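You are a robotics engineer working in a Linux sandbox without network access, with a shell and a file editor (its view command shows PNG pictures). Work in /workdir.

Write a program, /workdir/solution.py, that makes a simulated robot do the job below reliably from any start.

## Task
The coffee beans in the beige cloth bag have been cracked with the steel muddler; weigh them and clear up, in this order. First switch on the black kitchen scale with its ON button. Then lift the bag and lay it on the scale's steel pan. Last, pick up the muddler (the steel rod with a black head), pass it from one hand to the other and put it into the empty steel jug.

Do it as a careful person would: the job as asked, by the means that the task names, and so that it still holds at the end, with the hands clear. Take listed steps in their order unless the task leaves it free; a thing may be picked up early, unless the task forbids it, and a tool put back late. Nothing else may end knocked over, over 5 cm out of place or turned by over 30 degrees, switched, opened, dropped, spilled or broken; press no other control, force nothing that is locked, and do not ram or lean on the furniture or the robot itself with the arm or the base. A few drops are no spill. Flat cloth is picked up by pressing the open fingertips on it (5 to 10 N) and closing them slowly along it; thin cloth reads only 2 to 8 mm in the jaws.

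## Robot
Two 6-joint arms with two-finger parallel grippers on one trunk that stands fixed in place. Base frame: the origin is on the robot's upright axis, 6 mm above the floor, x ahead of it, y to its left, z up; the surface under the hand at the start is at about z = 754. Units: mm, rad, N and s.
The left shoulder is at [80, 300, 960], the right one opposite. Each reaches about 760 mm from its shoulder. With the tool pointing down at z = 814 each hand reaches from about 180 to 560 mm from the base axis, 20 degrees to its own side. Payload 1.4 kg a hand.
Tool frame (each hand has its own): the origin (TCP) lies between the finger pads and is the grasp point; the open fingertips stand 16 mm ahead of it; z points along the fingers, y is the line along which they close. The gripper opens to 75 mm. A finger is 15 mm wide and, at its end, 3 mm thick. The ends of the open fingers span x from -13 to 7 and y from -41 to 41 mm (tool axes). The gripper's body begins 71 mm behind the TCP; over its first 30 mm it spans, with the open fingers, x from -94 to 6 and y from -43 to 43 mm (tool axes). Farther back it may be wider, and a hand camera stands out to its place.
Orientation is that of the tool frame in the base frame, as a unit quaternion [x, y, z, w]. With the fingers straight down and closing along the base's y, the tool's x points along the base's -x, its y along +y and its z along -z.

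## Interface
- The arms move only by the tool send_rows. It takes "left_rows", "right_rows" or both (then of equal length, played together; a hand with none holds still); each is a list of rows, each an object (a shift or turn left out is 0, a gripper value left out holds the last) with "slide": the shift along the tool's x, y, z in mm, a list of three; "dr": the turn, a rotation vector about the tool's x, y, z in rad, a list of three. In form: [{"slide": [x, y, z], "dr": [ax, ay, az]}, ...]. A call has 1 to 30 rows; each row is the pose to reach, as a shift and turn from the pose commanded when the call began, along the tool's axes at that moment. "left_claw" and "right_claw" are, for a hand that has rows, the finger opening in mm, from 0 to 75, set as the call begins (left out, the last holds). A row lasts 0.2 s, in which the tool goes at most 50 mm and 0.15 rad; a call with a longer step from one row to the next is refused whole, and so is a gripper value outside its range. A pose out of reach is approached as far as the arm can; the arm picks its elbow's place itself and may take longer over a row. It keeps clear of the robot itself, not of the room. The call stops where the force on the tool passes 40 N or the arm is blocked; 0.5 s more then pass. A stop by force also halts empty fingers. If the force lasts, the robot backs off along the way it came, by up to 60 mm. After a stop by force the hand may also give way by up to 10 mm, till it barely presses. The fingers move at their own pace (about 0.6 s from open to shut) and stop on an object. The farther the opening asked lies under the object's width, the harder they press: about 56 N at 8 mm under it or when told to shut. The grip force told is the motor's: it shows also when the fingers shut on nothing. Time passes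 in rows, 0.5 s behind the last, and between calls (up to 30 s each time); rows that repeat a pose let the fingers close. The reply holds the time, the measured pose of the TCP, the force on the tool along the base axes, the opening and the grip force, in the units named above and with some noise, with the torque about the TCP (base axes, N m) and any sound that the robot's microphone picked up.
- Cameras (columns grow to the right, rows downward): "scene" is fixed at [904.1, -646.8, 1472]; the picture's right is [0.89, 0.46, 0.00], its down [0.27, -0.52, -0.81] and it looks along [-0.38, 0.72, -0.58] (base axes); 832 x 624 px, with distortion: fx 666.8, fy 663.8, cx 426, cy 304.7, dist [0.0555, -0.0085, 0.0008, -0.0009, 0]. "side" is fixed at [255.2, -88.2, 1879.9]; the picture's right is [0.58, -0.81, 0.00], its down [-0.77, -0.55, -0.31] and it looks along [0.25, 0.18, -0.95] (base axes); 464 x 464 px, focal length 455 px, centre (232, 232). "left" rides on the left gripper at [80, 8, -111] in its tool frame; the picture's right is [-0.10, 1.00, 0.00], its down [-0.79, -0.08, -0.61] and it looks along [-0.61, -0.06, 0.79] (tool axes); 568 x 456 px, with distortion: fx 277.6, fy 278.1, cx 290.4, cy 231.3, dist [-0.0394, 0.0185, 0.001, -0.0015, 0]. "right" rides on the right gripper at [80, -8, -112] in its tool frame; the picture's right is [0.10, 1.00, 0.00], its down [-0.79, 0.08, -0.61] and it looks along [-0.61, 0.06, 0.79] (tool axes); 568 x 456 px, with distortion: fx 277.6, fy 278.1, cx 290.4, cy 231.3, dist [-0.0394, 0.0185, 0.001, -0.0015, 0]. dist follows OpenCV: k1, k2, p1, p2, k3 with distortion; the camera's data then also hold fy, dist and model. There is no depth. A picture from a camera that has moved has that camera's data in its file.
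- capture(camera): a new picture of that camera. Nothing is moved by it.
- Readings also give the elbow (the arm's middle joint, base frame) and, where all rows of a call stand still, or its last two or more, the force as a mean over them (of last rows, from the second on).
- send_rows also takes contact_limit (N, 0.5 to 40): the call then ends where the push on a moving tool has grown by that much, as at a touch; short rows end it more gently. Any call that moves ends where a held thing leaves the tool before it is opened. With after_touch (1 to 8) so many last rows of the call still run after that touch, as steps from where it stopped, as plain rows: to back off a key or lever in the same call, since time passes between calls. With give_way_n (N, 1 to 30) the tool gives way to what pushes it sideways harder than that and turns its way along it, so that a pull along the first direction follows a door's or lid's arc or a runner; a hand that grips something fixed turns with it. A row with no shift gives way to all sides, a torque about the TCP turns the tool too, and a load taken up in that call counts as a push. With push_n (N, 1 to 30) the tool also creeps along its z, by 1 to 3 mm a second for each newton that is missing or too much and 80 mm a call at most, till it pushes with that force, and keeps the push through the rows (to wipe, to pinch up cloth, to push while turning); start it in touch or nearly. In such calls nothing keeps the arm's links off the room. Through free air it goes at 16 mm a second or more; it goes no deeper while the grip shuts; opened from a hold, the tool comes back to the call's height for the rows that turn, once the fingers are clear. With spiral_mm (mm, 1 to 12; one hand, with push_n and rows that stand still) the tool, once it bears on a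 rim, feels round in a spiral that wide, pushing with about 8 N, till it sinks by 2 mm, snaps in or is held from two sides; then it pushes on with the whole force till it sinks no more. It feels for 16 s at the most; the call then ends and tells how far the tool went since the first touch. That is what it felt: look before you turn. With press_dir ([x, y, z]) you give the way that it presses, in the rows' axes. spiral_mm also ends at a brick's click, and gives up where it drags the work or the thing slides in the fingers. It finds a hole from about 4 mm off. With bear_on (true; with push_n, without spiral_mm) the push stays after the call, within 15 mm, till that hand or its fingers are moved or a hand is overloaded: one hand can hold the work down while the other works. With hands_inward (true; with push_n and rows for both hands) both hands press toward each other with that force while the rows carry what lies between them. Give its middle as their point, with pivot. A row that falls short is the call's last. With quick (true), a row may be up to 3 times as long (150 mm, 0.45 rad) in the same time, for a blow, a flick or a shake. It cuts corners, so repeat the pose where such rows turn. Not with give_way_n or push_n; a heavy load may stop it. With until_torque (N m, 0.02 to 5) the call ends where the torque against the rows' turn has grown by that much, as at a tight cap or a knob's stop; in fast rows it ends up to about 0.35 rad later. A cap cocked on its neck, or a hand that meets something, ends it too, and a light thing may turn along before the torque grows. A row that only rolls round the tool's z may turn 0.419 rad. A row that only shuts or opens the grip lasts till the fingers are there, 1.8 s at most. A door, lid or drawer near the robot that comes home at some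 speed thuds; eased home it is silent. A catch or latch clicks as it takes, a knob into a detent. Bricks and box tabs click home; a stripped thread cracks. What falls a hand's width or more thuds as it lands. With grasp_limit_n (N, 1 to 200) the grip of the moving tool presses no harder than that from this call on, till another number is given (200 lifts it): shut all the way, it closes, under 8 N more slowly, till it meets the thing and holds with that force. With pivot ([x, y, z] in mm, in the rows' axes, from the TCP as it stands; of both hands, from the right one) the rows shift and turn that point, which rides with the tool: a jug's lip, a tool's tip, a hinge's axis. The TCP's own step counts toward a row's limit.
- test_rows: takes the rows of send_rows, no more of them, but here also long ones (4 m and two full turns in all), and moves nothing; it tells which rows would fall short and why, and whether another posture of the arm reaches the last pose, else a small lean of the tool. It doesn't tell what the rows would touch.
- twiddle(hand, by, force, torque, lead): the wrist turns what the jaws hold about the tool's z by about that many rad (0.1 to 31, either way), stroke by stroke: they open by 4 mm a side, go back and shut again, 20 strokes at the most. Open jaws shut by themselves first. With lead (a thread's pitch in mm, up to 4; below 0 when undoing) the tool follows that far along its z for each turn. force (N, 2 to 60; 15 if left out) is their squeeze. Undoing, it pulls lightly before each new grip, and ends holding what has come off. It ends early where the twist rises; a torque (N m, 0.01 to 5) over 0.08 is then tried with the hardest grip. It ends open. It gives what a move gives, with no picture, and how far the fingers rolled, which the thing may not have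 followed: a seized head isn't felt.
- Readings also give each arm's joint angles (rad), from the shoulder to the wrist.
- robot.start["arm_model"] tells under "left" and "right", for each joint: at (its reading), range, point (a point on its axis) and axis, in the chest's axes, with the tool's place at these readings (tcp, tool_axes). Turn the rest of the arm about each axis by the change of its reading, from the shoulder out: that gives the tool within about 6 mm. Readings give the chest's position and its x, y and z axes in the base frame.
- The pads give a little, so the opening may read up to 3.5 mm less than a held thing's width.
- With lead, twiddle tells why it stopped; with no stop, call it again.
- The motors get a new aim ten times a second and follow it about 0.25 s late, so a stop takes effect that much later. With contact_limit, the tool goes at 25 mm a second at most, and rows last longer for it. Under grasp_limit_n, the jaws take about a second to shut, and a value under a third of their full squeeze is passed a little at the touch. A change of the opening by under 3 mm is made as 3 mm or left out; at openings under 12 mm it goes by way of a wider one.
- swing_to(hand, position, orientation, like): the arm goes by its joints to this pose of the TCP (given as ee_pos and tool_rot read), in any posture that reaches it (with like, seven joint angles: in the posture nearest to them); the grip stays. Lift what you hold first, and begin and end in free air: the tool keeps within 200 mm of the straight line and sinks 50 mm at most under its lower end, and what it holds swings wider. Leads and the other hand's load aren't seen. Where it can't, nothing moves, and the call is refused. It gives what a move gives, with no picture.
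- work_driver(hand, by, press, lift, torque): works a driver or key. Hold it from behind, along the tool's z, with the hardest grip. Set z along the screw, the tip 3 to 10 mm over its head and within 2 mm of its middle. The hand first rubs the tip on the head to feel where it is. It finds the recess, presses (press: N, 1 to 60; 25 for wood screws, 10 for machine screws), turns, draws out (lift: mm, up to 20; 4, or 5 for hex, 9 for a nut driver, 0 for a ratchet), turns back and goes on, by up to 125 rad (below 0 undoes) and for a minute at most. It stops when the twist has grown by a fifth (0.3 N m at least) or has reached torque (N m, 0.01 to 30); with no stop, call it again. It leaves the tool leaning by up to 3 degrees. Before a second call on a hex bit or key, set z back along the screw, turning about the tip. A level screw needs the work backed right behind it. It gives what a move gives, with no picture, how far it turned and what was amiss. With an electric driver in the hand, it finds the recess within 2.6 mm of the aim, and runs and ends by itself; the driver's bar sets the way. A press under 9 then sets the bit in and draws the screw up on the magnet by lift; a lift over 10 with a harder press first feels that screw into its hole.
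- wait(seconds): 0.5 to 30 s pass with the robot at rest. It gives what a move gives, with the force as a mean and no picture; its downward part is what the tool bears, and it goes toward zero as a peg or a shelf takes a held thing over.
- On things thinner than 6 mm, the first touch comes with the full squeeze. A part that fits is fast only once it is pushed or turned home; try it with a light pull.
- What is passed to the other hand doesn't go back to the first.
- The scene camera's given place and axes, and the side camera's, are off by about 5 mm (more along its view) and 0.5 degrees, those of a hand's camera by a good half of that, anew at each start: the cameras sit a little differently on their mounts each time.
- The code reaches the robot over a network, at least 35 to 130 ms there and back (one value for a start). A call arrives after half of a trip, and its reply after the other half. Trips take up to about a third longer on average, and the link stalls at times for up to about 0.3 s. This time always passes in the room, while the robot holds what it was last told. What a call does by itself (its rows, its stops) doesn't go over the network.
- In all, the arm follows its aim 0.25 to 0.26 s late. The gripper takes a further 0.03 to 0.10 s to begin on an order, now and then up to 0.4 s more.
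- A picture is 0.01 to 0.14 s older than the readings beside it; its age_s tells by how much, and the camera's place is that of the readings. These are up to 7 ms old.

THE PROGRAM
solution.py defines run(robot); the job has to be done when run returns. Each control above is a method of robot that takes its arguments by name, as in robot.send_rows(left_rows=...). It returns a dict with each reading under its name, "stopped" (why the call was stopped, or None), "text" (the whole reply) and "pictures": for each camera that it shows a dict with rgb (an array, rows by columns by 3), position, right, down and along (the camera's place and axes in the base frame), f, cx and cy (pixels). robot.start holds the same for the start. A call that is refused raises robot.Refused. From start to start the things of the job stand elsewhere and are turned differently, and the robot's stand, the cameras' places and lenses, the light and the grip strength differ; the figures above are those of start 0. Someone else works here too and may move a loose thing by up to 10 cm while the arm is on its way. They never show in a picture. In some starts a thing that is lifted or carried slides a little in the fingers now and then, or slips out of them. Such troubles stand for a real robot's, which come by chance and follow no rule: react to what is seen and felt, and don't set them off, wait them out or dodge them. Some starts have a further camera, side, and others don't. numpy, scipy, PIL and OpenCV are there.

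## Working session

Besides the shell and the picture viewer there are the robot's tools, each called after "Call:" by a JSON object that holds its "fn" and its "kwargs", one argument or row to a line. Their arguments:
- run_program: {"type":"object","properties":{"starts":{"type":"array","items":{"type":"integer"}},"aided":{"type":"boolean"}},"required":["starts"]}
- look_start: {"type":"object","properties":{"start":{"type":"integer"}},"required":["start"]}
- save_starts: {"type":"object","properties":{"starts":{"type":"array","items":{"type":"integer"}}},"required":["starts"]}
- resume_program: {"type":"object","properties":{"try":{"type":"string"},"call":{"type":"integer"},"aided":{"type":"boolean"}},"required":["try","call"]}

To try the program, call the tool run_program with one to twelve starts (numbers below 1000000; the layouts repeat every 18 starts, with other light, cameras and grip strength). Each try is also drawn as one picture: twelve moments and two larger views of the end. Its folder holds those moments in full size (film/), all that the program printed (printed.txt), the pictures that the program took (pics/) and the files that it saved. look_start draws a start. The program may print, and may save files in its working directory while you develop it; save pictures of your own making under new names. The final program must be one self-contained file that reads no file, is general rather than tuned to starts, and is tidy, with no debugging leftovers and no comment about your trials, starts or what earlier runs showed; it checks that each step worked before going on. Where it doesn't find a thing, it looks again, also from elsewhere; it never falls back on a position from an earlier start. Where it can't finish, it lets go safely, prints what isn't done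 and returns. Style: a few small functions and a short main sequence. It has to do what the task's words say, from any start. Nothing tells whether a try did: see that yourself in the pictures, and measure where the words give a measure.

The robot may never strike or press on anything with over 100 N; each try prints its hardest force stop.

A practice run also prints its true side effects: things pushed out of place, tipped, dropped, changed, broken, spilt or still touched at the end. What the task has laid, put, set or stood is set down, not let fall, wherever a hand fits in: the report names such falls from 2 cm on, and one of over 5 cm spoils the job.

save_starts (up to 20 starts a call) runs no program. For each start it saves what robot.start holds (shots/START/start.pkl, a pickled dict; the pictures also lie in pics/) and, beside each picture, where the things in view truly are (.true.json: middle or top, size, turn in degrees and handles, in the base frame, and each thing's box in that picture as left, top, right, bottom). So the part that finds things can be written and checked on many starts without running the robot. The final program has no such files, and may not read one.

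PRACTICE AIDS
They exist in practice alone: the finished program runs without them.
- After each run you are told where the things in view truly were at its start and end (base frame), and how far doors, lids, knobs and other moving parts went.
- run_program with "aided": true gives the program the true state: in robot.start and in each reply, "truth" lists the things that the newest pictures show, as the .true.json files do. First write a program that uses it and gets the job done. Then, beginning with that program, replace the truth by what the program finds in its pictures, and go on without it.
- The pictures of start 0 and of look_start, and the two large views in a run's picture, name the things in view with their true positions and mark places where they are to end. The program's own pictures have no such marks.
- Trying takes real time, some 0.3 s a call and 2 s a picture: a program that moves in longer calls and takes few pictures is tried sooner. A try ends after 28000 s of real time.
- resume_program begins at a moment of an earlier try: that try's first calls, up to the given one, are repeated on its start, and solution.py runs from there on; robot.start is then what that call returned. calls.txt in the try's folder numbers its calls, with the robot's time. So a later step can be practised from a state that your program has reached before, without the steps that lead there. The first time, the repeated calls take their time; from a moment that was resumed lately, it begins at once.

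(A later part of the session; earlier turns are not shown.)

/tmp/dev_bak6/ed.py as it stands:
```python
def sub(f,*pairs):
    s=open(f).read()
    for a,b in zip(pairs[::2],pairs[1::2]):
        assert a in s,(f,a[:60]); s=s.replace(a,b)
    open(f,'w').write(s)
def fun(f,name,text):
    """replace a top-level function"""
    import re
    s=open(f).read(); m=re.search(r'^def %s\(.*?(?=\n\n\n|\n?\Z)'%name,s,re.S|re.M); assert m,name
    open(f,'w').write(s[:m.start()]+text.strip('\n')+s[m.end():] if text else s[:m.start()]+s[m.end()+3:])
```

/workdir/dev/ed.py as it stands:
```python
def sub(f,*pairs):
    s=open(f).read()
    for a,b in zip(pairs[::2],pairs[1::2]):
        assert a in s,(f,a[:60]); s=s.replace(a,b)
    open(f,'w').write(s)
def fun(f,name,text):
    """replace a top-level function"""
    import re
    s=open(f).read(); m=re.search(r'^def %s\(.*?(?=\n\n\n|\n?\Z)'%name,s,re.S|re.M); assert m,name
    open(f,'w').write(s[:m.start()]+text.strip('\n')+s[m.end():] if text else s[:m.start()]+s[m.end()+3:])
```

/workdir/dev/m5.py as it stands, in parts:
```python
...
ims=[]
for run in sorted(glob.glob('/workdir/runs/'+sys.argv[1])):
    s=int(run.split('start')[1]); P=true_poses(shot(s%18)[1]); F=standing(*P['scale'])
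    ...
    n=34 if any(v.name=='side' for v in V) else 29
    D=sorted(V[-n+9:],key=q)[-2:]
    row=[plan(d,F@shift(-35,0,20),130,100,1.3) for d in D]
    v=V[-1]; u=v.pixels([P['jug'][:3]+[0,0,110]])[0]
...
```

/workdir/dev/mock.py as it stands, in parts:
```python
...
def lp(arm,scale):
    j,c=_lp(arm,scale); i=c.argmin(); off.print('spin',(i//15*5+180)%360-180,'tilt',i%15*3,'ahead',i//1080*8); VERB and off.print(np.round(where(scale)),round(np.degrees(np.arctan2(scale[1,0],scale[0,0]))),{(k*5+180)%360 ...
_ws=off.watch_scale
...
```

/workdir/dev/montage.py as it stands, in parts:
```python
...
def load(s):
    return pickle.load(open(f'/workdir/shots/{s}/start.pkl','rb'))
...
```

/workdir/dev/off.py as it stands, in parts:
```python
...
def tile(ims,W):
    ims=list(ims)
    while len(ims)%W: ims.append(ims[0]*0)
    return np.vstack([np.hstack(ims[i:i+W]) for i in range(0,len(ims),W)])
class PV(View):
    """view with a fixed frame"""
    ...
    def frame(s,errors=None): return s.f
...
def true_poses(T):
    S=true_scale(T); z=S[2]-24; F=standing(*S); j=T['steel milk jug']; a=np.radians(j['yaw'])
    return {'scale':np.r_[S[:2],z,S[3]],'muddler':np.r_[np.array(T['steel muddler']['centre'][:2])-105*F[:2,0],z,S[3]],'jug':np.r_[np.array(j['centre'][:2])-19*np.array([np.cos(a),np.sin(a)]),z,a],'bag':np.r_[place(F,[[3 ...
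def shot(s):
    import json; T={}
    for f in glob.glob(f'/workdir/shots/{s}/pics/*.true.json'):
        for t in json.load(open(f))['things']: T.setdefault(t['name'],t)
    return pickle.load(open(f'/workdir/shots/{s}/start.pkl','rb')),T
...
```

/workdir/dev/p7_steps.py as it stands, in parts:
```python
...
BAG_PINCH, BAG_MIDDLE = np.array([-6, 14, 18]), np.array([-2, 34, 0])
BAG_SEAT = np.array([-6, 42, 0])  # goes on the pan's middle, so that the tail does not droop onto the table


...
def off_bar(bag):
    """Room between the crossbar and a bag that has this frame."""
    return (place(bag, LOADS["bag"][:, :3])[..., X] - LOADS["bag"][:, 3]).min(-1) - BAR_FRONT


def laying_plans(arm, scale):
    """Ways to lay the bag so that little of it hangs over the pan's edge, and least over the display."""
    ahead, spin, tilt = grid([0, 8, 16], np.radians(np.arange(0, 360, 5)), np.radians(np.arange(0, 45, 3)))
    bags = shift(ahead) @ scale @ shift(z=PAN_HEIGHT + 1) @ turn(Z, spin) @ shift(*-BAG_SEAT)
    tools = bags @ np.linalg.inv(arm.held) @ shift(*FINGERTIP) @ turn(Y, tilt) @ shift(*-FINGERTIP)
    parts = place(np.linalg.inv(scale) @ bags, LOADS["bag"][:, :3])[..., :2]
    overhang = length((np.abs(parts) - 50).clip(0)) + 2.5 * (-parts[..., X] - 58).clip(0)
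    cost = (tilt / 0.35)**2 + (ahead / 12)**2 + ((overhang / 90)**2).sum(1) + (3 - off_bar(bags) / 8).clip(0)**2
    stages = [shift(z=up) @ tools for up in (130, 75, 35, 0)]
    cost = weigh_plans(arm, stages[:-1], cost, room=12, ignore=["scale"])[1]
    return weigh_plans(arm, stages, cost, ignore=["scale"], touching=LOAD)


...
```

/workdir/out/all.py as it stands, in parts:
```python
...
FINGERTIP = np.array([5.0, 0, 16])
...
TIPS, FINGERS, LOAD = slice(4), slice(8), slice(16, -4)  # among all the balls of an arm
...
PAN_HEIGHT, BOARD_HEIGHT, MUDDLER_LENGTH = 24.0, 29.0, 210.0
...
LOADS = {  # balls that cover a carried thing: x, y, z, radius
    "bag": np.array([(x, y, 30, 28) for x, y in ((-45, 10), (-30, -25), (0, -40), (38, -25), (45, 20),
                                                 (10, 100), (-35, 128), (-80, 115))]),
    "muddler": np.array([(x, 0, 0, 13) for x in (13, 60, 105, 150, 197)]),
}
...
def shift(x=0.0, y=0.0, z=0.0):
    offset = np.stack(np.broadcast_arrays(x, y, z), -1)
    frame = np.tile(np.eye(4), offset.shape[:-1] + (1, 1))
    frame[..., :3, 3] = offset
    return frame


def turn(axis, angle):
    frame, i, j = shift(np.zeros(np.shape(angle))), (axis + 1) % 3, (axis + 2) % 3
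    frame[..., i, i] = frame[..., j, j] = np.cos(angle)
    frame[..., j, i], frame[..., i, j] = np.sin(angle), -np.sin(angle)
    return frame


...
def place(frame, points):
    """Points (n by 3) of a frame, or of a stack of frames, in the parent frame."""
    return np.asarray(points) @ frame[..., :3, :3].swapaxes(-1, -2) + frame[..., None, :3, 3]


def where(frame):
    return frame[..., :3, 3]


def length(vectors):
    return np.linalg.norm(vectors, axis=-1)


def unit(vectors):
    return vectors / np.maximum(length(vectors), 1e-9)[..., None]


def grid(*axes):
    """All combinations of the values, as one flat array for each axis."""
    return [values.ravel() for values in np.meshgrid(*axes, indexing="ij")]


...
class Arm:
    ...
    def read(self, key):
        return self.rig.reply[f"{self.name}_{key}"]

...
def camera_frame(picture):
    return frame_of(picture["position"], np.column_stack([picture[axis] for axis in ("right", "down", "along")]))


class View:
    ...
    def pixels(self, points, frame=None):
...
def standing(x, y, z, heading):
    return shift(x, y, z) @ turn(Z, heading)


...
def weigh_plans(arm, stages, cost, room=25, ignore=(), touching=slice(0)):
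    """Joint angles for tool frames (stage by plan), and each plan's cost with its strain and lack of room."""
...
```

View /workdir/out/z.png

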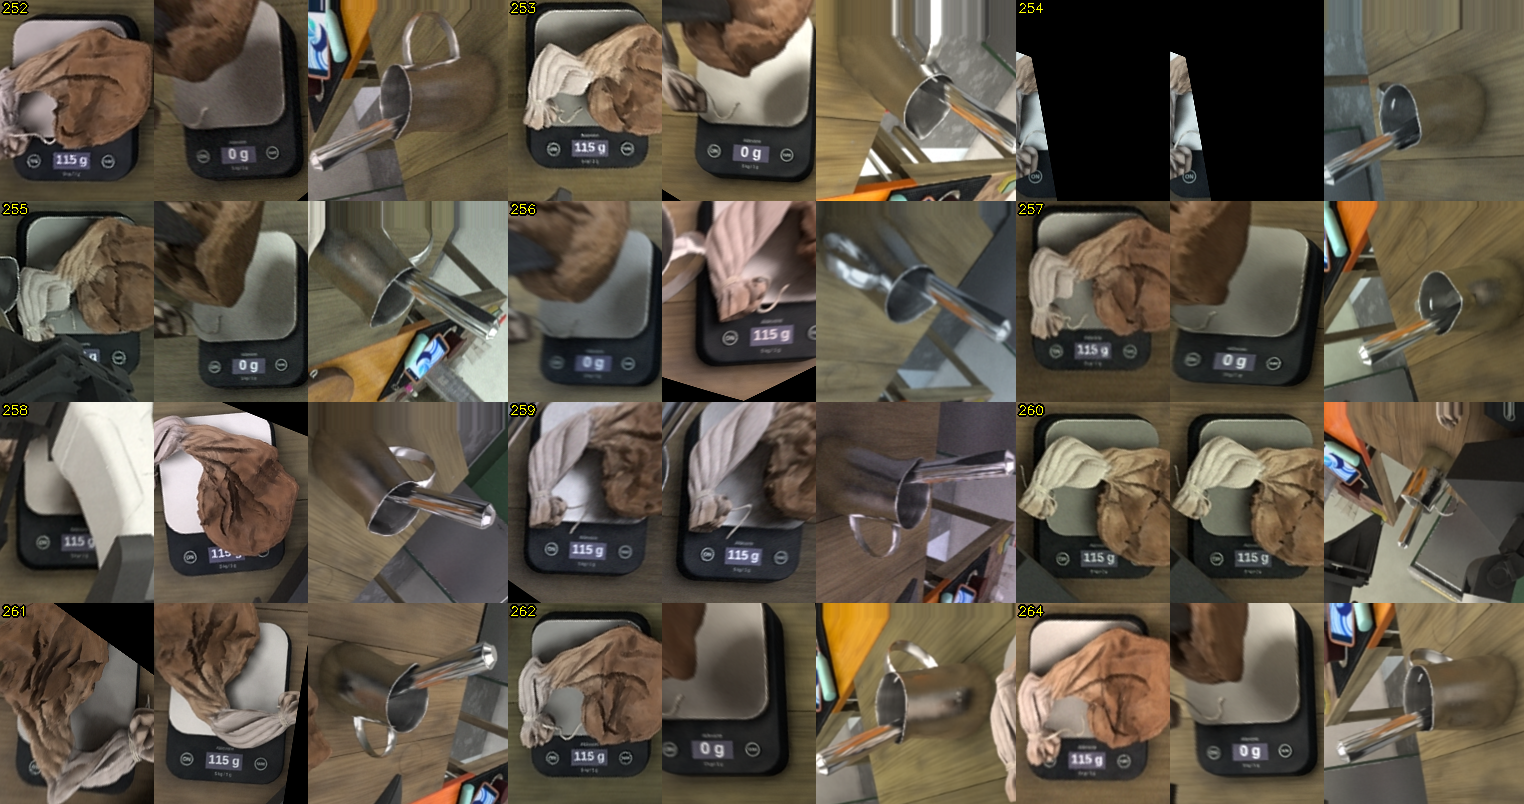

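Call:
{"fn": "run_program", "kwargs": {
  "starts": [263,265,266,267,268,269,272,276,278,279]
}}

```text
start 263: the program ran to its end; ended at 328 s after 188 calls; force stops 0; side effects: none; picture: runs/036_start263/film.png
truly, at the start (base frame, mm): power button middle [274.0, -147.0, 771.0], slid to -0.0 (shut 0.0, open 1.0); cloth bag middle [770.0, -285.0, 785.0]; scale pan top [327.0, -253.0, 778.0], turned -129.0 degrees; steel muddler middle [249.0, -499.0, 767.0], turned -129.0 degrees; steel milk jug middle [554.0, 35.0, 809.0], turned 12.0 degrees; kitchen scale middle [304.0, -234.0, 766.0], turned -129.0 degrees; tare button middle [213.0, -222.0, 771.0], slid to -0.0 (shut 0.0, open 1.0); clear plastic cup middle [570.0, -542.0, 804.0], turned -109.0 degrees; round wooden board middle [752.0, -338.0, 767.0], turned -129.0 degrees; drawstring middle [756.0, -186.0, 762.0]; filter plate middle [572.0, -663.0, 876.0], turned -129.0 degrees; coffee drip filter middle [572.0, -663.0, 920.0], turned -129.0 degrees; measuring jug middle [562.0, -647.0, 813.0], turned 121.0 degrees; filter lid middle [572.0, -663.0, 976.0], turned -129.0 degrees
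truly, at the end (base frame, mm): power button middle [274.0, -147.0, 771.0], slid to -0.0 (shut 0.0, open 1.0); cloth bag middle [315.0, -261.0, 795.0]; scale pan top [327.0, -253.0, 778.0], turned -129.0 degrees; steel muddler middle [515.0, 38.0, 863.0], turned -121.0 degrees; steel milk jug middle [554.0, 35.0, 809.0], turned 12.0 degrees; tare button middle [213.0, -222.0, 771.0], slid to -0.0 (shut 0.0, open 1.0); kitchen scale middle [304.0, -234.0, 766.0], turned -129.0 degrees; drawstring middle [387.0, -191.0, 779.0]; clear plastic cup middle [570.0, -542.0, 804.0], turned -109.0 degrees; filter lid middle [572.0, -663.0, 976.0], turned -129.0 degrees; grey plastic tub middle [157.0, -775.0, 815.0], turned -129.0 degrees; coffee drip filter middle [572.0, -663.0, 920.0], turned -129.0 degrees; filter plate middle [572.0, -663.0, 876.0], turned -129.0 degrees; blue-handled spoon middle [287.0, -815.0, 842.0], turned 51.0 degrees
truly, parts that move: power button slides from 0 (shut) to 1 (open) mm: -0 at the start, -0 to 0.8 on the way, -0 at the end; tare button slides from 0 (shut) to 1 (open) mm: -0 at the start, -0 to -0 on the way, -0 at the end; wire clasp turns from 0 (shut) to 100 (open) degrees: -0 at the start, -0 to -0 on the way, -0 at the end; swing stopper turns from 0 (shut) to 110 (open) degrees: 0 at the start, 0 to 0 on the way, 0 at the end; frother button slides from 0 (shut) to 1 (open) mm: -0 at the start, -0 to -0 on the way, -0 at the end
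Done.

start 265: the program ran to its end; ended at 334 s after 192 calls; force stops 0; side effects: none; picture: runs/036_start265/film.png
truly, at the start (base frame, mm): power button middle [343.0, 112.0, 786.0], slid to -0.0 (shut 0.0, open 1.0); cloth bag middle [790.0, 368.0, 800.0]; scale pan top [456.0, 76.0, 794.0], turned -84.0 degrees; steel muddler middle [576.0, -153.0, 782.0], turned -84.0 degrees; steel milk jug middle [457.0, 418.0, 825.0], turned -48.0 degrees; kitchen scale middle [426.0, 72.0, 782.0], turned -84.0 degrees; tare button middle [353.0, 16.0, 786.0], slid to -0.0 (shut 0.0, open 1.0); grey plastic tub middle [707.0, -412.0, 830.0], turned -84.0 degrees; drawstring middle [710.0, 428.0, 777.0]; tall glass middle [396.0, -675.0, 845.0], turned -84.0 degrees; dish rack middle [755.0, -472.0, 842.0], turned -84.0 degrees; steel drain tray middle [759.0, -486.0, 778.0], turned -84.0 degrees; long steel spoon middle [811.0, -388.0, 838.0], turned -84.0 degrees; blue-handled spoon middle [827.0, -349.0, 857.0], turned 96.0 degrees; round wooden board middle [815.0, 318.0, 782.0], turned -84.0 degrees
truly, at the end (base frame, mm): power button middle [343.0, 112.0, 786.0], slid to -0.0 (shut 0.0, open 1.0); cloth bag middle [451.0, 60.0, 810.0]; scale pan top [456.0, 76.0, 794.0], turned -84.0 degrees; steel muddler middle [427.0, 421.0, 879.0], turned -59.0 degrees; steel milk jug middle [457.0, 418.0, 825.0], turned -48.0 degrees; tall glass middle [396.0, -675.0, 845.0], turned -84.0 degrees; drawstring middle [377.0, 102.0, 799.0]; kitchen scale middle [426.0, 72.0, 782.0], turned -84.0 degrees
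truly, parts that move: power button slides from 0 (shut) to 1 (open) mm: -0 at the start, -0 to 1.2 on the way, -0 at the end; tare button slides from 0 (shut) to 1 (open) mm: -0 at the start, -0 to -0 on the way, -0 at the end; wire clasp turns from 0 (shut) to 100 (open) degrees: -0 at the start, -0 to -0 on the way, -0 at the end; swing stopper turns from 0 (shut) to 110 (open) degrees: 0 at the start, 0 to 0 on the way, 0 at the end; whisk turns from 0 (shut) to 360 (open) degrees: 0.1 at the start, 0.1 to 0.1 on the way, 0.1 at the end
Done.

start 266: the program ran to its end; ended at 361 s after 213 calls; force stops 0; side effects: none; picture: runs/036_start266/film.png
truly, at the start (base frame, mm): power button middle [337.0, 106.0, 777.0], slid to -0.0 (shut 0.0, open 1.0); cloth bag middle [782.0, 367.0, 791.0]; scale pan top [450.0, 72.0, 784.0], turned -83.0 degrees; steel muddler middle [573.0, -155.0, 773.0], turned -83.0 degrees; steel milk jug middle [385.0, 270.0, 815.0], turned -119.0 degrees; kitchen scale middle [420.0, 68.0, 772.0], turned -83.0 degrees; tare button middle [348.0, 11.0, 777.0], slid to -0.0 (shut 0.0, open 1.0); grey plastic tub middle [707.0, -413.0, 821.0], turned -83.0 degrees; drawstring middle [700.0, 426.0, 768.0]; dish rack middle [756.0, -473.0, 833.0], turned -83.0 degrees; long steel spoon middle [810.0, -388.0, 828.0], turned -83.0 degrees; steel drain tray middle [759.0, -487.0, 768.0], turned -83.0 degrees; blue-handled spoon middle [826.0, -349.0, 848.0], turned 97.0 degrees; round wooden board middle [806.0, 317.0, 773.0], turned -83.0 degrees
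truly, at the end (base frame, mm): power button middle [337.0, 106.0, 777.0], slid to -0.0 (shut 0.0, open 1.0); cloth bag middle [444.0, 49.0, 801.0]; scale pan top [450.0, 72.0, 784.0], turned -83.0 degrees; steel muddler middle [372.0, 285.0, 869.0], turned -85.0 degrees; steel milk jug middle [384.0, 270.0, 815.0], turned -119.0 degrees; tall glass middle [399.0, -680.0, 835.0], turned -83.0 degrees; drawstring middle [379.0, 89.0, 791.0]; kitchen scale middle [420.0, 68.0, 772.0], turned -83.0 degrees
truly, parts that move: power button slides from 0 (shut) to 1 (open) mm: -0 at the start, -0 to 1.2 on the way, -0 at the end; tare button slides from 0 (shut) to 1 (open) mm: -0 at the start, -0 to -0 on the way, -0 at the end; wire clasp turns from 0 (shut) to 100 (open) degrees: -0 at the start, -0 to -0 on the way, -0 at the end; swing stopper turns from 0 (shut) to 110 (open) degrees: 0 at the start, 0 to 0 on the way, 0 at the end
Done.

start 267: the program ran to its end; ended at 324 s after 198 calls; force stops 0; side effects: none; picture: runs/036_start267/film.png
truly, at the start (base frame, mm): power button middle [340.0, -122.0, 775.0], slid to -0.0 (shut 0.0, open 1.0); cloth bag middle [829.0, -285.0, 789.0]; scale pan top [388.0, -230.0, 782.0], turned -132.0 degrees; steel muddler middle [297.0, -471.0, 771.0], turned -132.0 degrees; steel milk jug middle [541.0, 16.0, 813.0], turned -172.0 degrees; kitchen scale middle [366.0, -210.0, 770.0], turned -132.0 degrees; clear plastic cup middle [615.0, -531.0, 807.0], turned -112.0 degrees; filter plate middle [611.0, -652.0, 880.0], turned -132.0 degrees; coffee drip filter middle [611.0, -652.0, 923.0], turned -132.0 degrees; measuring jug middle [602.0, -635.0, 817.0], turned 118.0 degrees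; filter lid middle [611.0, -652.0, 980.0], turned -132.0 degrees; round wooden board middle [808.0, -337.0, 771.0], turned -132.0 degrees
truly, at the end (base frame, mm): power button middle [340.0, -122.0, 775.0], slid to -0.0 (shut 0.0, open 1.0); cloth bag middle [387.0, -229.0, 794.0]; scale pan top [388.0, -230.0, 782.0], turned -132.0 degrees; steel muddler middle [541.0, 30.0, 867.0], turned -96.0 degrees; steel milk jug middle [541.0, 16.0, 813.0], turned -172.0 degrees; kitchen scale middle [366.0, -210.0, 770.0], turned -132.0 degrees; drawstring middle [457.0, -177.0, 772.0]; grey plastic tub middle [191.0, -742.0, 819.0], turned -132.0 degrees; blue-handled spoon middle [319.0, -789.0, 846.0], turned 48.0 degrees; long steel spoon middle [279.0, -803.0, 826.0], turned -132.0 degrees; clear plastic cup middle [615.0, -531.0, 807.0], turned -112.0 degrees; filter lid middle [611.0, -652.0, 980.0], turned -132.0 degrees
truly, parts that move: power button slides from 0 (shut) to 1 (open) mm: -0 at the start, -0 to 1.2 on the way, -0 at the end; tare button slides from 0 (shut) to 1 (open) mm: -0 at the start, -0 to -0 on the way, -0 at the end; wire clasp turns from 0 (shut) to 100 (open) degrees: -0 at the start, -0 to -0 on the way, -0 at the end; swing stopper turns from 0 (shut) to 110 (open) degrees: 0 at the start, 0 to 0 on the way, 0 at the end; frother button slides from 0 (shut) to 1 (open) mm: -0 at the start, -0 to -0 on the way, -0 at the end
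Done.

start 268: the program ran to its end; ended at 358 s after 195 calls; force stops 0; side effects: none; picture: runs/036_start268/film.png
truly, at the start (base frame, mm): power button middle [274.0, -199.0, 783.0], slid to -0.0 (shut 0.0, open 1.0); cloth bag middle [750.0, -396.0, 797.0]; scale pan top [314.0, -310.0, 790.0], turned -136.0 degrees; steel muddler middle [207.0, -545.0, 779.0], turned -136.0 degrees; steel milk jug middle [606.0, -56.0, 821.0], turned -169.0 degrees; kitchen scale middle [293.0, -288.0, 778.0], turned -136.0 degrees; tare button middle [205.0, -265.0, 783.0], slid to -0.0 (shut 0.0, open 1.0); clear plastic cup middle [520.0, -627.0, 816.0], turned -116.0 degrees; drawstring middle [748.0, -296.0, 774.0]; round wooden board middle [725.0, -446.0, 779.0], turned -136.0 degrees
truly, at the end (base frame, mm): power button middle [274.0, -199.0, 783.0], slid to -0.0 (shut 0.0, open 1.0); cloth bag middle [299.0, -318.0, 807.0]; scale pan top [314.0, -310.0, 790.0], turned -136.0 degrees; steel muddler middle [607.0, -47.0, 871.0], turned -108.0 degrees; steel milk jug middle [606.0, -56.0, 821.0], turned -169.0 degrees; kitchen scale middle [293.0, -288.0, 778.0], turned -136.0 degrees; tare button middle [205.0, -265.0, 783.0], slid to -0.0 (shut 0.0, open 1.0); drawstring middle [384.0, -269.0, 782.0]; clear plastic cup middle [520.0, -627.0, 816.0], turned -116.0 degrees; filter lid middle [507.0, -747.0, 988.0], turned -136.0 degrees; coffee drip filter middle [507.0, -747.0, 932.0], turned -136.0 degrees
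truly, parts that move: power button slides from 0 (shut) to 1 (open) mm: -0 at the start, -0 to 1.2 on the way, -0 at the end; tare button slides from 0 (shut) to 1 (open) mm: -0 at the start, -0 to -0 on the way, -0 at the end; wire clasp turns from 0 (shut) to 100 (open) degrees: -0 at the start, -0 to -0 on the way, -0 at the end; swing stopper turns from 0 (shut) to 110 (open) degrees: 0 at the start, 0 to 0 on the way, 0 at the end; frother button slides from 0 (shut) to 1 (open) mm: -0 at the start, -0 to -0 on the way, -0 at the end
Done.

start 269: the program ran to its end; ended at 347 s after 189 calls; force stops 0; side effects: none; picture: runs/036_start269/film.png
truly, at the start (base frame, mm): power button middle [372.0, 77.0, 784.0], slid to -0.0 (shut 0.0, open 1.0); cloth bag middle [815.0, 339.0, 798.0]; scale pan top [485.0, 42.0, 791.0], turned -83.0 degrees; steel muddler middle [608.0, -184.0, 780.0], turned -83.0 degrees; steel milk jug middle [515.0, 240.0, 822.0], turned -74.0 degrees; kitchen scale middle [455.0, 39.0, 779.0], turned -83.0 degrees; tare button middle [383.0, -18.0, 784.0], slid to -0.0 (shut 0.0, open 1.0); drawstring middle [734.0, 398.0, 775.0]; grey plastic tub middle [743.0, -442.0, 828.0], turned -83.0 degrees; dish rack middle [792.0, -501.0, 840.0], turned -83.0 degrees
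truly, at the end (base frame, mm): power button middle [372.0, 77.0, 784.0], slid to -0.0 (shut 0.0, open 1.0); cloth bag middle [480.0, 28.0, 809.0]; scale pan top [485.0, 42.0, 791.0], turned -83.0 degrees; steel muddler middle [488.0, 254.0, 877.0], turned -84.0 degrees; steel milk jug middle [514.0, 240.0, 822.0], turned -73.0 degrees; tall glass middle [435.0, -709.0, 842.0], turned -83.0 degrees; drawstring middle [421.0, 69.0, 798.0]; tare button middle [383.0, -18.0, 784.0], slid to -0.0 (shut 0.0, open 1.0)
truly, parts that move: power button slides from 0 (shut) to 1 (open) mm: -0 at the start, -0 to 1.2 on the way, -0 at the end; tare button slides from 0 (shut) to 1 (open) mm: -0 at the start, -0 to -0 on the way, -0 at the end; wire clasp turns from 0 (shut) to 100 (open) degrees: -0 at the start, -0 to -0 on the way, -0 at the end; swing stopper turns from 0 (shut) to 110 (open) degrees: 0 at the start, 0 to 0 on the way, 0 at the end; frother button slides from 0 (shut) to 1 (open) mm: -0 at the start, -0 to -0 on the way, -0 at the end
Done.

start 272: the program ran to its end; ended at 328 s after 180 calls; force stops 0; side effects: none; picture: runs/036_start272/film.png
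truly, at the start (base frame, mm): power button middle [227.0, -178.0, 770.0], slid to -0.0 (shut 0.0, open 1.0); cloth bag middle [695.0, -394.0, 784.0]; scale pan top [263.0, -291.0, 777.0], turned -138.0 degrees; steel muddler middle [147.0, -521.0, 766.0], turned -138.0 degrees; steel milk jug middle [474.0, -133.0, 808.0], turned 8.0 degrees; kitchen scale middle [243.0, -268.0, 765.0], turned -138.0 degrees; tare button middle [156.0, -242.0, 770.0], slid to -0.0 (shut 0.0, open 1.0); drawstring middle [697.0, -294.0, 761.0]; clear plastic cup middle [456.0, -615.0, 803.0], turned -118.0 degrees; round wooden board middle [669.0, -443.0, 766.0], turned -138.0 degrees; filter plate middle [439.0, -735.0, 875.0], turned -138.0 degrees; coffee drip filter middle [439.0, -735.0, 919.0], turned -138.0 degrees; measuring jug middle [431.0, -717.0, 812.0], turned 112.0 degrees; filter lid middle [439.0, -735.0, 975.0], turned -138.0 degrees
truly, at the end (base frame, mm): power button middle [227.0, -178.0, 770.0], slid to -0.0 (shut 0.0, open 1.0); cloth bag middle [267.0, -314.0, 794.0]; scale pan top [263.0, -291.0, 777.0], turned -138.0 degrees; steel muddler middle [442.0, -121.0, 863.0], turned -120.0 degrees; steel milk jug middle [474.0, -133.0, 808.0], turned 8.0 degrees; kitchen scale middle [243.0, -268.0, 765.0], turned -138.0 degrees; drawstring middle [238.0, -217.0, 781.0]; tare button middle [156.0, -242.0, 770.0], slid to -0.0 (shut 0.0, open 1.0); clear plastic cup middle [456.0, -615.0, 803.0], turned -118.0 degrees; filter lid middle [439.0, -735.0, 975.0], turned -138.0 degrees; coffee drip filter middle [439.0, -735.0, 919.0], turned -138.0 degrees; filter plate middle [439.0, -735.0, 875.0], turned -138.0 degrees; measuring jug middle [431.0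, -717.0, 812.0], turned 112.0 degrees
truly, parts that move: power button slides from 0 (shut) to 1 (open) mm: -0 at the start, -0 to 1.2 on the way, -0 at the end; tare button slides from 0 (shut) to 1 (open) mm: -0 at the start, -0 to -0 on the way, -0 at the end; wire clasp turns from 0 (shut) to 100 (open) degrees: -0 at the start, -0 to -0 on the way, -0 at the end; swing stopper turns from 0 (shut) to 110 (open) degrees: 0 at the start, 0 to 0 on the way, 0 at the end; frother button slides from 0 (shut) to 1 (open) mm: -0 at the start, -0 to -0 on the way, -0 at the end; whisk turns from 0 (shut) to 360 (open) degrees: 0.1 at the start, 0.1 to 0.1 on the way, 0.1 at the end
Done.

start 276: the program ran to its end; ended at 336 s after 194 calls; force stops 0; side effects: none; picture: runs/036_start276/film.png
truly, at the start (base frame, mm): power button middle [279.0, -149.0, 782.0], slid to -0.0 (shut 0.0, open 1.0); cloth bag middle [734.0, -390.0, 796.0]; scale pan top [308.0, -263.0, 789.0], turned -142.0 degrees; steel muddler middle [180.0, -487.0, 778.0], turned -142.0 degrees; steel milk jug middle [426.0, -89.0, 820.0], turned 98.0 degrees; kitchen scale middle [290.0, -239.0, 777.0], turned -142.0 degrees; tare button middle [204.0, -208.0, 782.0], slid to -0.0 (shut 0.0, open 1.0); clear plastic cup middle [484.0, -598.0, 815.0], turned -122.0 degrees; round wooden board middle [705.0, -437.0, 778.0], turned -142.0 degrees; drawstring middle [742.0, -290.0, 773.0]; filter plate middle [459.0, -717.0, 887.0], turned -142.0 degrees; measuring jug middle [453.0, -698.0, 824.0], turned 108.0 degrees; coffee drip filter middle [459.0, -717.0, 931.0], turned -142.0 degrees; filter lid middle [459.0, -717.0, 987.0], turned -142.0 degrees
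truly, at the end (base frame, mm): power button middle [279.0, -149.0, 782.0], slid to -0.0 (shut 0.0, open 1.0); cloth bag middle [292.0, -261.0, 806.0]; scale pan top [308.0, -263.0, 789.0], turned -142.0 degrees; steel muddler middle [417.0, -94.0, 870.0], turned -130.0 degrees; steel milk jug middle [426.0, -89.0, 820.0], turned 98.0 degrees; kitchen scale middle [290.0, -239.0, 777.0], turned -142.0 degrees; tare button middle [204.0, -208.0, 782.0], slid to -0.0 (shut 0.0, open 1.0); drawstring middle [382.0, -217.0, 781.0]; clear plastic cup middle [484.0, -598.0, 815.0], turned -122.0 degrees; filter lid middle [459.0, -717.0, 987.0], turned -142.0 degrees; coffee drip filter middle [459.0, -717.0, 931.0], turned -142.0 degrees; filter plate middle [459.0, -717.0, 887.0], turned -142.0 degrees; measuring jug middle [453.0, -698.0, 824.0], turned 108.0 degrees; blue-handled spoon middle [148.0, -804.0, 853.0], turned 38.0 degrees; grey plastic tub middle [31.0, -736.0, 826.0], turned -142.0 degrees
truly, parts that move: power button slides from 0 (shut) to 1 (open) mm: -0 at the start, -0 to 1.2 on the way, -0 at the end; tare button slides from 0 (shut) to 1 (open) mm: -0 at the start, -0 to -0 on the way, -0 at the end; wire clasp turns from 0 (shut) to 100 (open) degrees: -0 at the start, -0 to -0 on the way, -0 at the end; swing stopper turns from 0 (shut) to 110 (open) degrees: 0 at the start, 0 to 0 on the way, 0 at the end
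Done.

start 278: the program ran to its end; ended at 376 s after 225 calls; force stops 0; side effects: none; picture: runs/036_start278/film.png
truly, at the start (base frame, mm): power button middle [188.0, 334.0, 782.0], slid to -0.0 (shut 0.0, open 1.0); cloth bag middle [408.0, 799.0, 795.0]; scale pan top [301.0, 368.0, 789.0], turned -49.0 degrees; steel muddler middle [530.0, 250.0, 777.0], turned -49.0 degrees; steel milk jug middle [78.0, 577.0, 820.0], turned -143.0 degrees; kitchen scale middle [278.0, 349.0, 777.0], turned -49.0 degrees; tare button middle [251.0, 261.0, 782.0], slid to -0.0 (shut 0.0, open 1.0); tall glass middle [681.0, -282.0, 840.0], turned -49.0 degrees; clear plastic cup middle [627.0, 559.0, 814.0], turned -29.0 degrees; filter plate middle [747.0, 540.0, 887.0], turned -49.0 degrees; measuring jug middle [729.0, 533.0, 824.0], turned -159.0 degrees; coffee drip filter middle [747.0, 540.0, 930.0], turned -49.0 degrees; filter lid middle [747.0, 540.0, 987.0], turned -49.0 degrees; grey plastic tub middle [786.0, 112.0, 826.0], turned -49.0 degrees
truly, at the end (base frame, mm): power button middle [188.0, 334.0, 782.0], slid to -0.0 (shut 0.0, open 1.0); cloth bag middle [315.0, 354.0, 808.0]; scale pan top [301.0, 368.0, 789.0], turned -49.0 degrees; steel muddler middle [94.0, 568.0, 872.0], turned 24.0 degrees; steel milk jug middle [78.0, 577.0, 820.0], turned -143.0 degrees; drawstring middle [234.0, 416.0, 787.0]; kitchen scale middle [278.0, 349.0, 777.0], turned -49.0 degrees; tare button middle [251.0, 261.0, 782.0], slid to -0.0 (shut 0.0, open 1.0)
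truly, parts that move: power button slides from 0 (shut) to 1 (open) mm: -0 at the start, -0 to 1.2 on the way, -0 at the end; tare button slides from 0 (shut) to 1 (open) mm: -0 at the start, -0 to -0 on the way, -0 at the end; wire clasp turns from 0 (shut) to 100 (open) degrees: -0 at the start, -0 to -0 on the way, -0 at the end; swing stopper turns from 0 (shut) to 110 (open) degrees: 0 at the start, 0 to 0 on the way, 0 at the end; whisk turns from 0 (shut) to 360 (open) degrees: 0.1 at the start, 0.1 to 0.1 on the way, 0.1 at the end
Done.

start 279: the program ran to its end; ended at 346 s after 194 calls; force stops 0; side effects: none; picture: runs/036_start279/film.png
truly, at the start (base frame, mm): power button middle [273.0, -173.0, 773.0], slid to -0.0 (shut 0.0, open 1.0); cloth bag middle [742.0, -386.0, 787.0]; scale pan top [309.0, -286.0, 781.0], turned -138.0 degrees; steel muddler middle [194.0, -517.0, 769.0], turned -138.0 degrees; steel milk jug middle [431.0, -194.0, 812.0], turned -55.0 degrees; kitchen scale middle [289.0, -263.0, 769.0], turned -138.0 degrees; tare button middle [202.0, -237.0, 773.0], slid to -0.0 (shut 0.0, open 1.0); clear plastic cup middle [505.0, -609.0, 806.0], turned -118.0 degrees; drawstring middle [744.0, -286.0, 764.0]; round wooden board middle [716.0, -435.0, 769.0], turned -138.0 degrees; filter plate middle [488.0, -729.0, 879.0], turned -138.0 degrees; coffee drip filter middle [488.0, -729.0, 922.0], turned -138.0 degrees; measuring jug middle [480.0, -711.0, 815.0], turned 112.0 degrees; filter lid middle [488.0, -729.0, 978.0], turned -138.0 degrees
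truly, at the end (base frame, mm): power button middle [273.0, -173.0, 773.0], slid to -0.0 (shut 0.0, open 1.0); cloth bag middle [328.0, -290.0, 797.0]; scale pan top [309.0, -286.0, 781.0], turned -138.0 degrees; steel muddler middle [406.0, -158.0, 863.0], turned -102.0 degrees; steel milk jug middle [431.0, -194.0, 812.0], turned -55.0 degrees; drawstring middle [228.0, -309.0, 779.0]; kitchen scale middle [289.0, -263.0, 769.0], turned -138.0 degrees; tare button middle [202.0, -237.0, 773.0], slid to -0.0 (shut 0.0, open 1.0); clear plastic cup middle [505.0, -609.0, 806.0], turned -118.0 degrees; filter lid middle [488.0, -729.0, 978.0], turned -138.0 degrees; coffee drip filter middle [488.0, -729.0, 922.0], turned -138.0 degrees; filter plate middle [488.0, -729.0, 879.0], turned -138.0 degrees; measuring jug middle [480.0, -711.0, 815.0], turned 112.0 degrees
truly, parts that move: power button slides from 0 (shut) to 1 (open) mm: -0 at the start, -0 to 1.2 on the way, -0 at the end; tare button slides from 0 (shut) to 1 (open) mm: -0 at the start, -0 to -0 on the way, -0 at the end; wire clasp turns from 0 (shut) to 100 (open) degrees: -0 at the start, -0 to -0 on the way, -0 at the end; swing stopper turns from 0 (shut) to 110 (open) degrees: 0 at the start, 0 to 0 on the way, 0 at the end; frother button slides from 0 (shut) to 1 (open) mm: -0 at the start, -0 to -0 on the way, -0 at the end
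Done.
```

```bash
cd /workdir/dev; python3 - <<'E'
s=open('m5.py').read()
s=s.replace("sorted(glob.glob('/workdir/runs/'+sys.argv[1]))","[r for a in sys.argv[1:] for r in sorted(glob.glob('/workdir/runs/'+a))]")
s=s.replace("""    D=sorted(V[-n+9:],key=q)[-2:]
""","""    sc=next(v for v in V if v.name=='scene'); last=cv2.imread(sorted(glob.glob(run+'/film/*.png'))[-1])[...,::-1]
    end=PV(dict(sc.picture,rgb=cv2.resize(last,sc.image.shape[1::-1])),sc.f)
    D=[max(V[-n+9:],key=q) if max(map(q,V[-n+9:])) else max(V[-n:],key=q),end]
""")
open('m5.py','w').write(s)
E
OMP_NUM_THREADS=1 python3 m5.py '035_start25[45]' '036_*'
```

```text
(no output)
```

View /workdir/out/z.png

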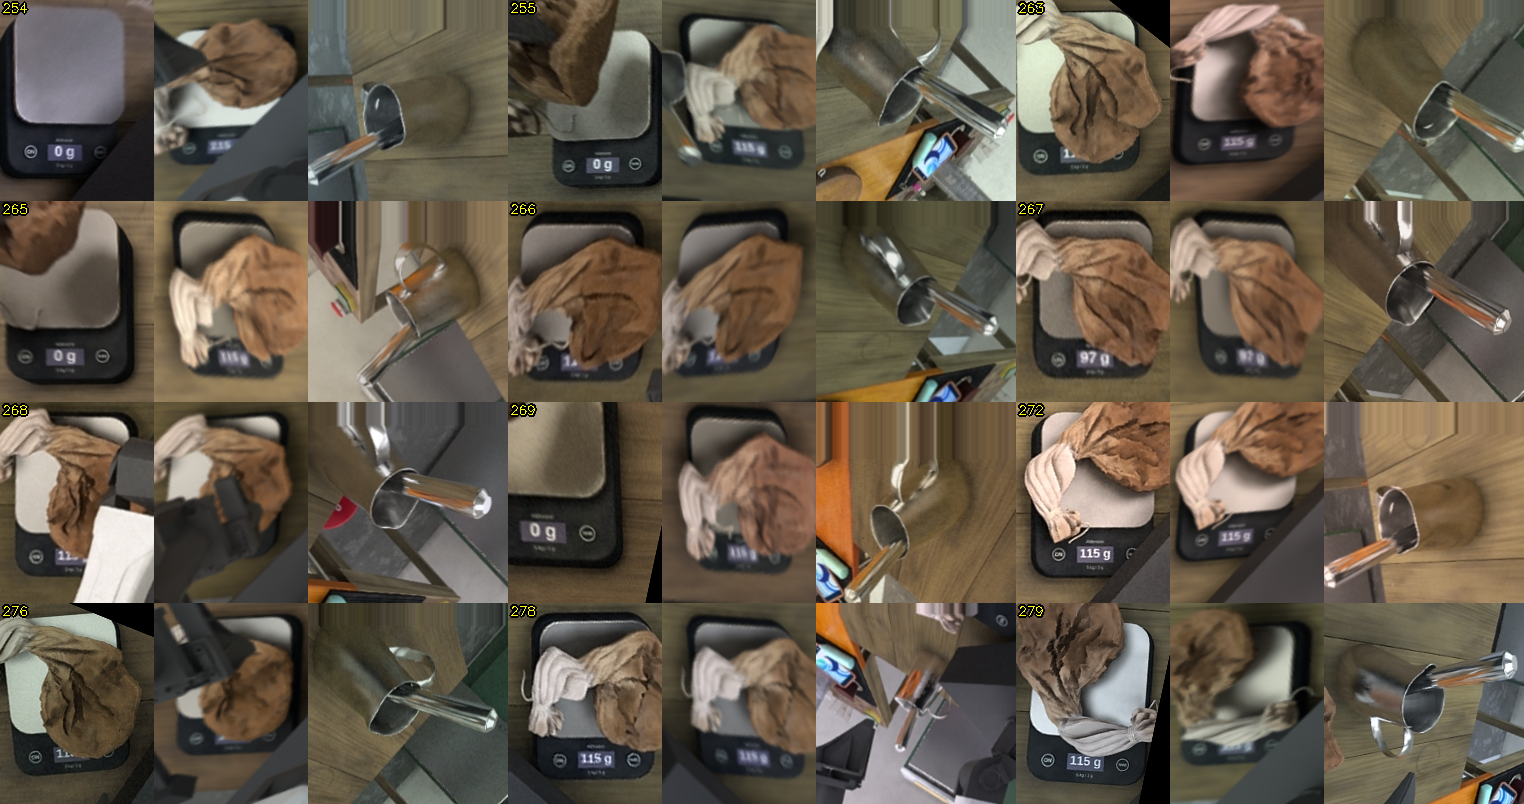

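```bash
cd /workdir/dev; OMP_NUM_THREADS=1 python3 m5.py '031_start22[27]' '032_start23[12]' '032_start24[05]' 032_start250 '034_start19[15]'; cp ../out/z.png ../out/z1.png; awk '{printf "%s:%s ", $1, substr($4,1,2)}' ../runs/036_start267/calls.txt | cut -c620-900; python3 - <<'E'
import glob,cv2,numpy as np
a=cv2.imread('/workdir/out/z1.png'); f=cv2.imread(sorted(glob.glob('/workdir/runs/036_start267/film/*.png'))[-1]); print(f.shape)
import sys; sys.path.insert(0,'.')
from off import *
import json
P=true_poses(shot(15)[1]); F=standing(*P['scale']); ims=[]
for f in sorted(glob.glob('/workdir/runs/036_start267/pics/*.png'))[-26:]:
    p=json.load(open(f[:-3]+'json')); p['rgb']=cv2.imread(f); v=PV(p,camera_frame(p)); c=place(F,[[20,95,20]]); u=v.pixels(c)[0]; e=where(v.frame())-c[0]
    if (u>30).all() and u[0]<p['rgb'].shape[1]-30 and u[1]<(230 if p['f']<300 else 430):
        r=int(110*p['f']/length(e)); ims.append((round(unit(e)[2],1),cv2.resize(cv2.getRectSubPix(p['rgb'],(2*r,2*r),tuple(u)),(381,381),interpolation=cv2.INTER_CUBIC)))
ims=[v for k,v in sorted(dict(ims).items())][:4]
cv2.imwrite('/workdir/out/z.png',np.vstack([a,tile(ims,4)]))
E
```

```text
 105:se 106:se 107:se 108:se 109:se 110:se 111:se 112:se 113:se 114:ca 115:ca 116:ca 117:ca 118:se 119:se 120:se 121:se 122:ca 123:se 124:se 125:se 126:ca 127:se 128:ca 129:se 130:se 131:ca 132:se 133:se 134:ca 135:se 136:se 137:ca 138:ca 139:ca 140:ca 141:se 142:se 143:se 144:se 
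(400, 640, 3)
```

View /workdir/out/z.png

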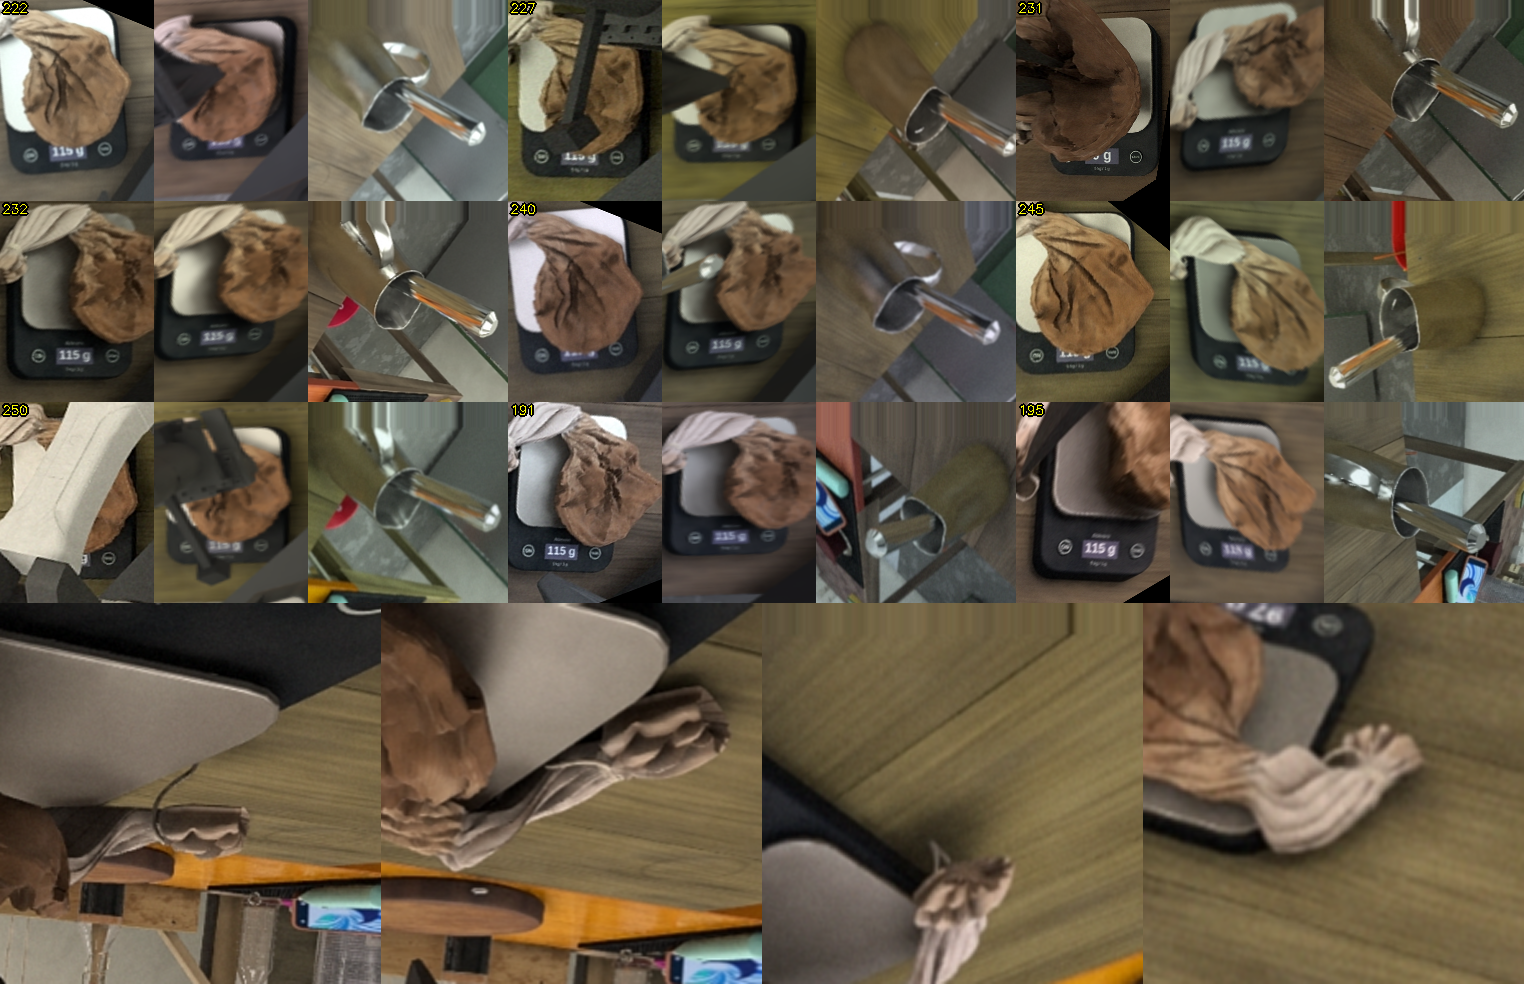

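```bash
cd /workdir/dev && python3 - <<'E'
import sys; sys.path.insert(0,'/workdir/dev')
from ed import *
sub('p7_steps.py','''BAG_SEAT = np.array([-6, 42, 0])  # goes on the pan's middle, so that the tail does not droop onto the table
''','''BAG_SEATS = np.array([(-6, 42, 0), (-16, 50, 0)])  # points that may go on the pan's middle
''')
fun('p7_steps.py','laying_plans','''
def overhang(arm, bags):
    """Cost of what a bag with these frames on the pan leaves over its edge, and over the display most of all.

    The tail's end must not droop onto the table; a pinch along the bag has drawn it in a little."""
    parts = place(bags, LOADS["bag"][:, :3])[..., :2]
    beyond = length((np.abs(parts) - 50).clip(0)) + 2.5 * (-parts[..., X] - 58).clip(0)
    tail_end = parts[:, -1] - 25 * arm.held[Y, Y]**4 * bags[:, :2, Y]
    return ((beyond / 90)**2).sum(1) + ((np.abs(tail_end).max(1) - 86).clip(0) / 9)**2


def laying_plans(arm, scale):
    ahead, seat, spin, tilt = grid([0, 8, 16], [0, 1], np.radians(range(0, 360, 5)), np.radians(range(0, 45, 3)))
    bags = shift(ahead) @ scale @ shift(z=PAN_HEIGHT + 1) @ turn(Z, spin) @ shift(*-BAG_SEATS[seat].T)
    tools = bags @ np.linalg.inv(arm.held) @ shift(*FINGERTIP) @ turn(Y, tilt) @ shift(*-FINGERTIP)
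    cost = (tilt / 0.35)**2 + (ahead / 12)**2 + 0.6 * seat + (3 - off_bar(bags) / 8).clip(0)**2
    cost += overhang(arm, np.linalg.inv(scale) @ bags)
    stages = [shift(z=up) @ tools for up in (130, 75, 35, 0)]
    cost = weigh_plans(arm, stages[:-1], cost, room=12, ignore=["scale"])[1]
    return weigh_plans(arm, stages, cost, ignore=["scale"], touching=LOAD)
''')
sub('mock.py',"'ahead',i//1080*8)","'ahead',i//2160*8,'seat',i//1080%2,'hy',round(arm.held[1,1],2))","c.reshape(3,-1,15)","c.reshape(6,-1,15)")
E
OMP_NUM_THREADS=1 python3 mock.py 0 18 | grep -o "^ *[0-9]* \|spin [-0-9]* tilt [0-9]* ahead [0-9]* seat . hy [-0-9.]*\|Done\|Not done" | paste - - - - | cut -f1,2,4
```

```text
 0 	spin -15 tilt 0 ahead 0 seat 0 hy 1.0	Done
 1 	spin -25 tilt 0 ahead 0 seat 0 hy 0.92	Done
 2 	spin 30 tilt 15 ahead 8 seat 1 hy 0.78	Done
 3 	spin -5 tilt 9 ahead 0 seat 1 hy 0.99	Done
 4 	spin -25 tilt 0 ahead 0 seat 0 hy 1.0	Done
 5 	spin -20 tilt 9 ahead 0 seat 0 hy 0.99	Done
 6 	spin -15 tilt 15 ahead 0 seat 0 hy 0.73	Done
 7 	spin -15 tilt 3 ahead 0 seat 0 hy 1.0	Done
 8 	spin -30 tilt 9 ahead 0 seat 0 hy 0.98	Done
 9 	spin 85 tilt 9 ahead 8 seat 1 hy 0.77	Done
10 	spin -15 tilt 18 ahead 0 seat 0 hy 1.0	Done
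11 	spin -15 tilt 21 ahead 0 seat 0 hy 0.77	Done
12 	spin -30 tilt 3 ahead 0 seat 0 hy 1.0	Done
13 	spin -15 tilt 0 ahead 0 seat 0 hy 1.0	Done
14 	spin -15 tilt 0 ahead 0 seat 0 hy 1.0	Done
15 	spin -55 tilt 9 ahead 0 seat 1 hy 0.74	Done
16 	spin -25 tilt 18 ahead 0 seat 0 hy 0.8	Done
17 	spin -15 tilt 0 ahead 0 seat 0 hy 1.0	Done
```

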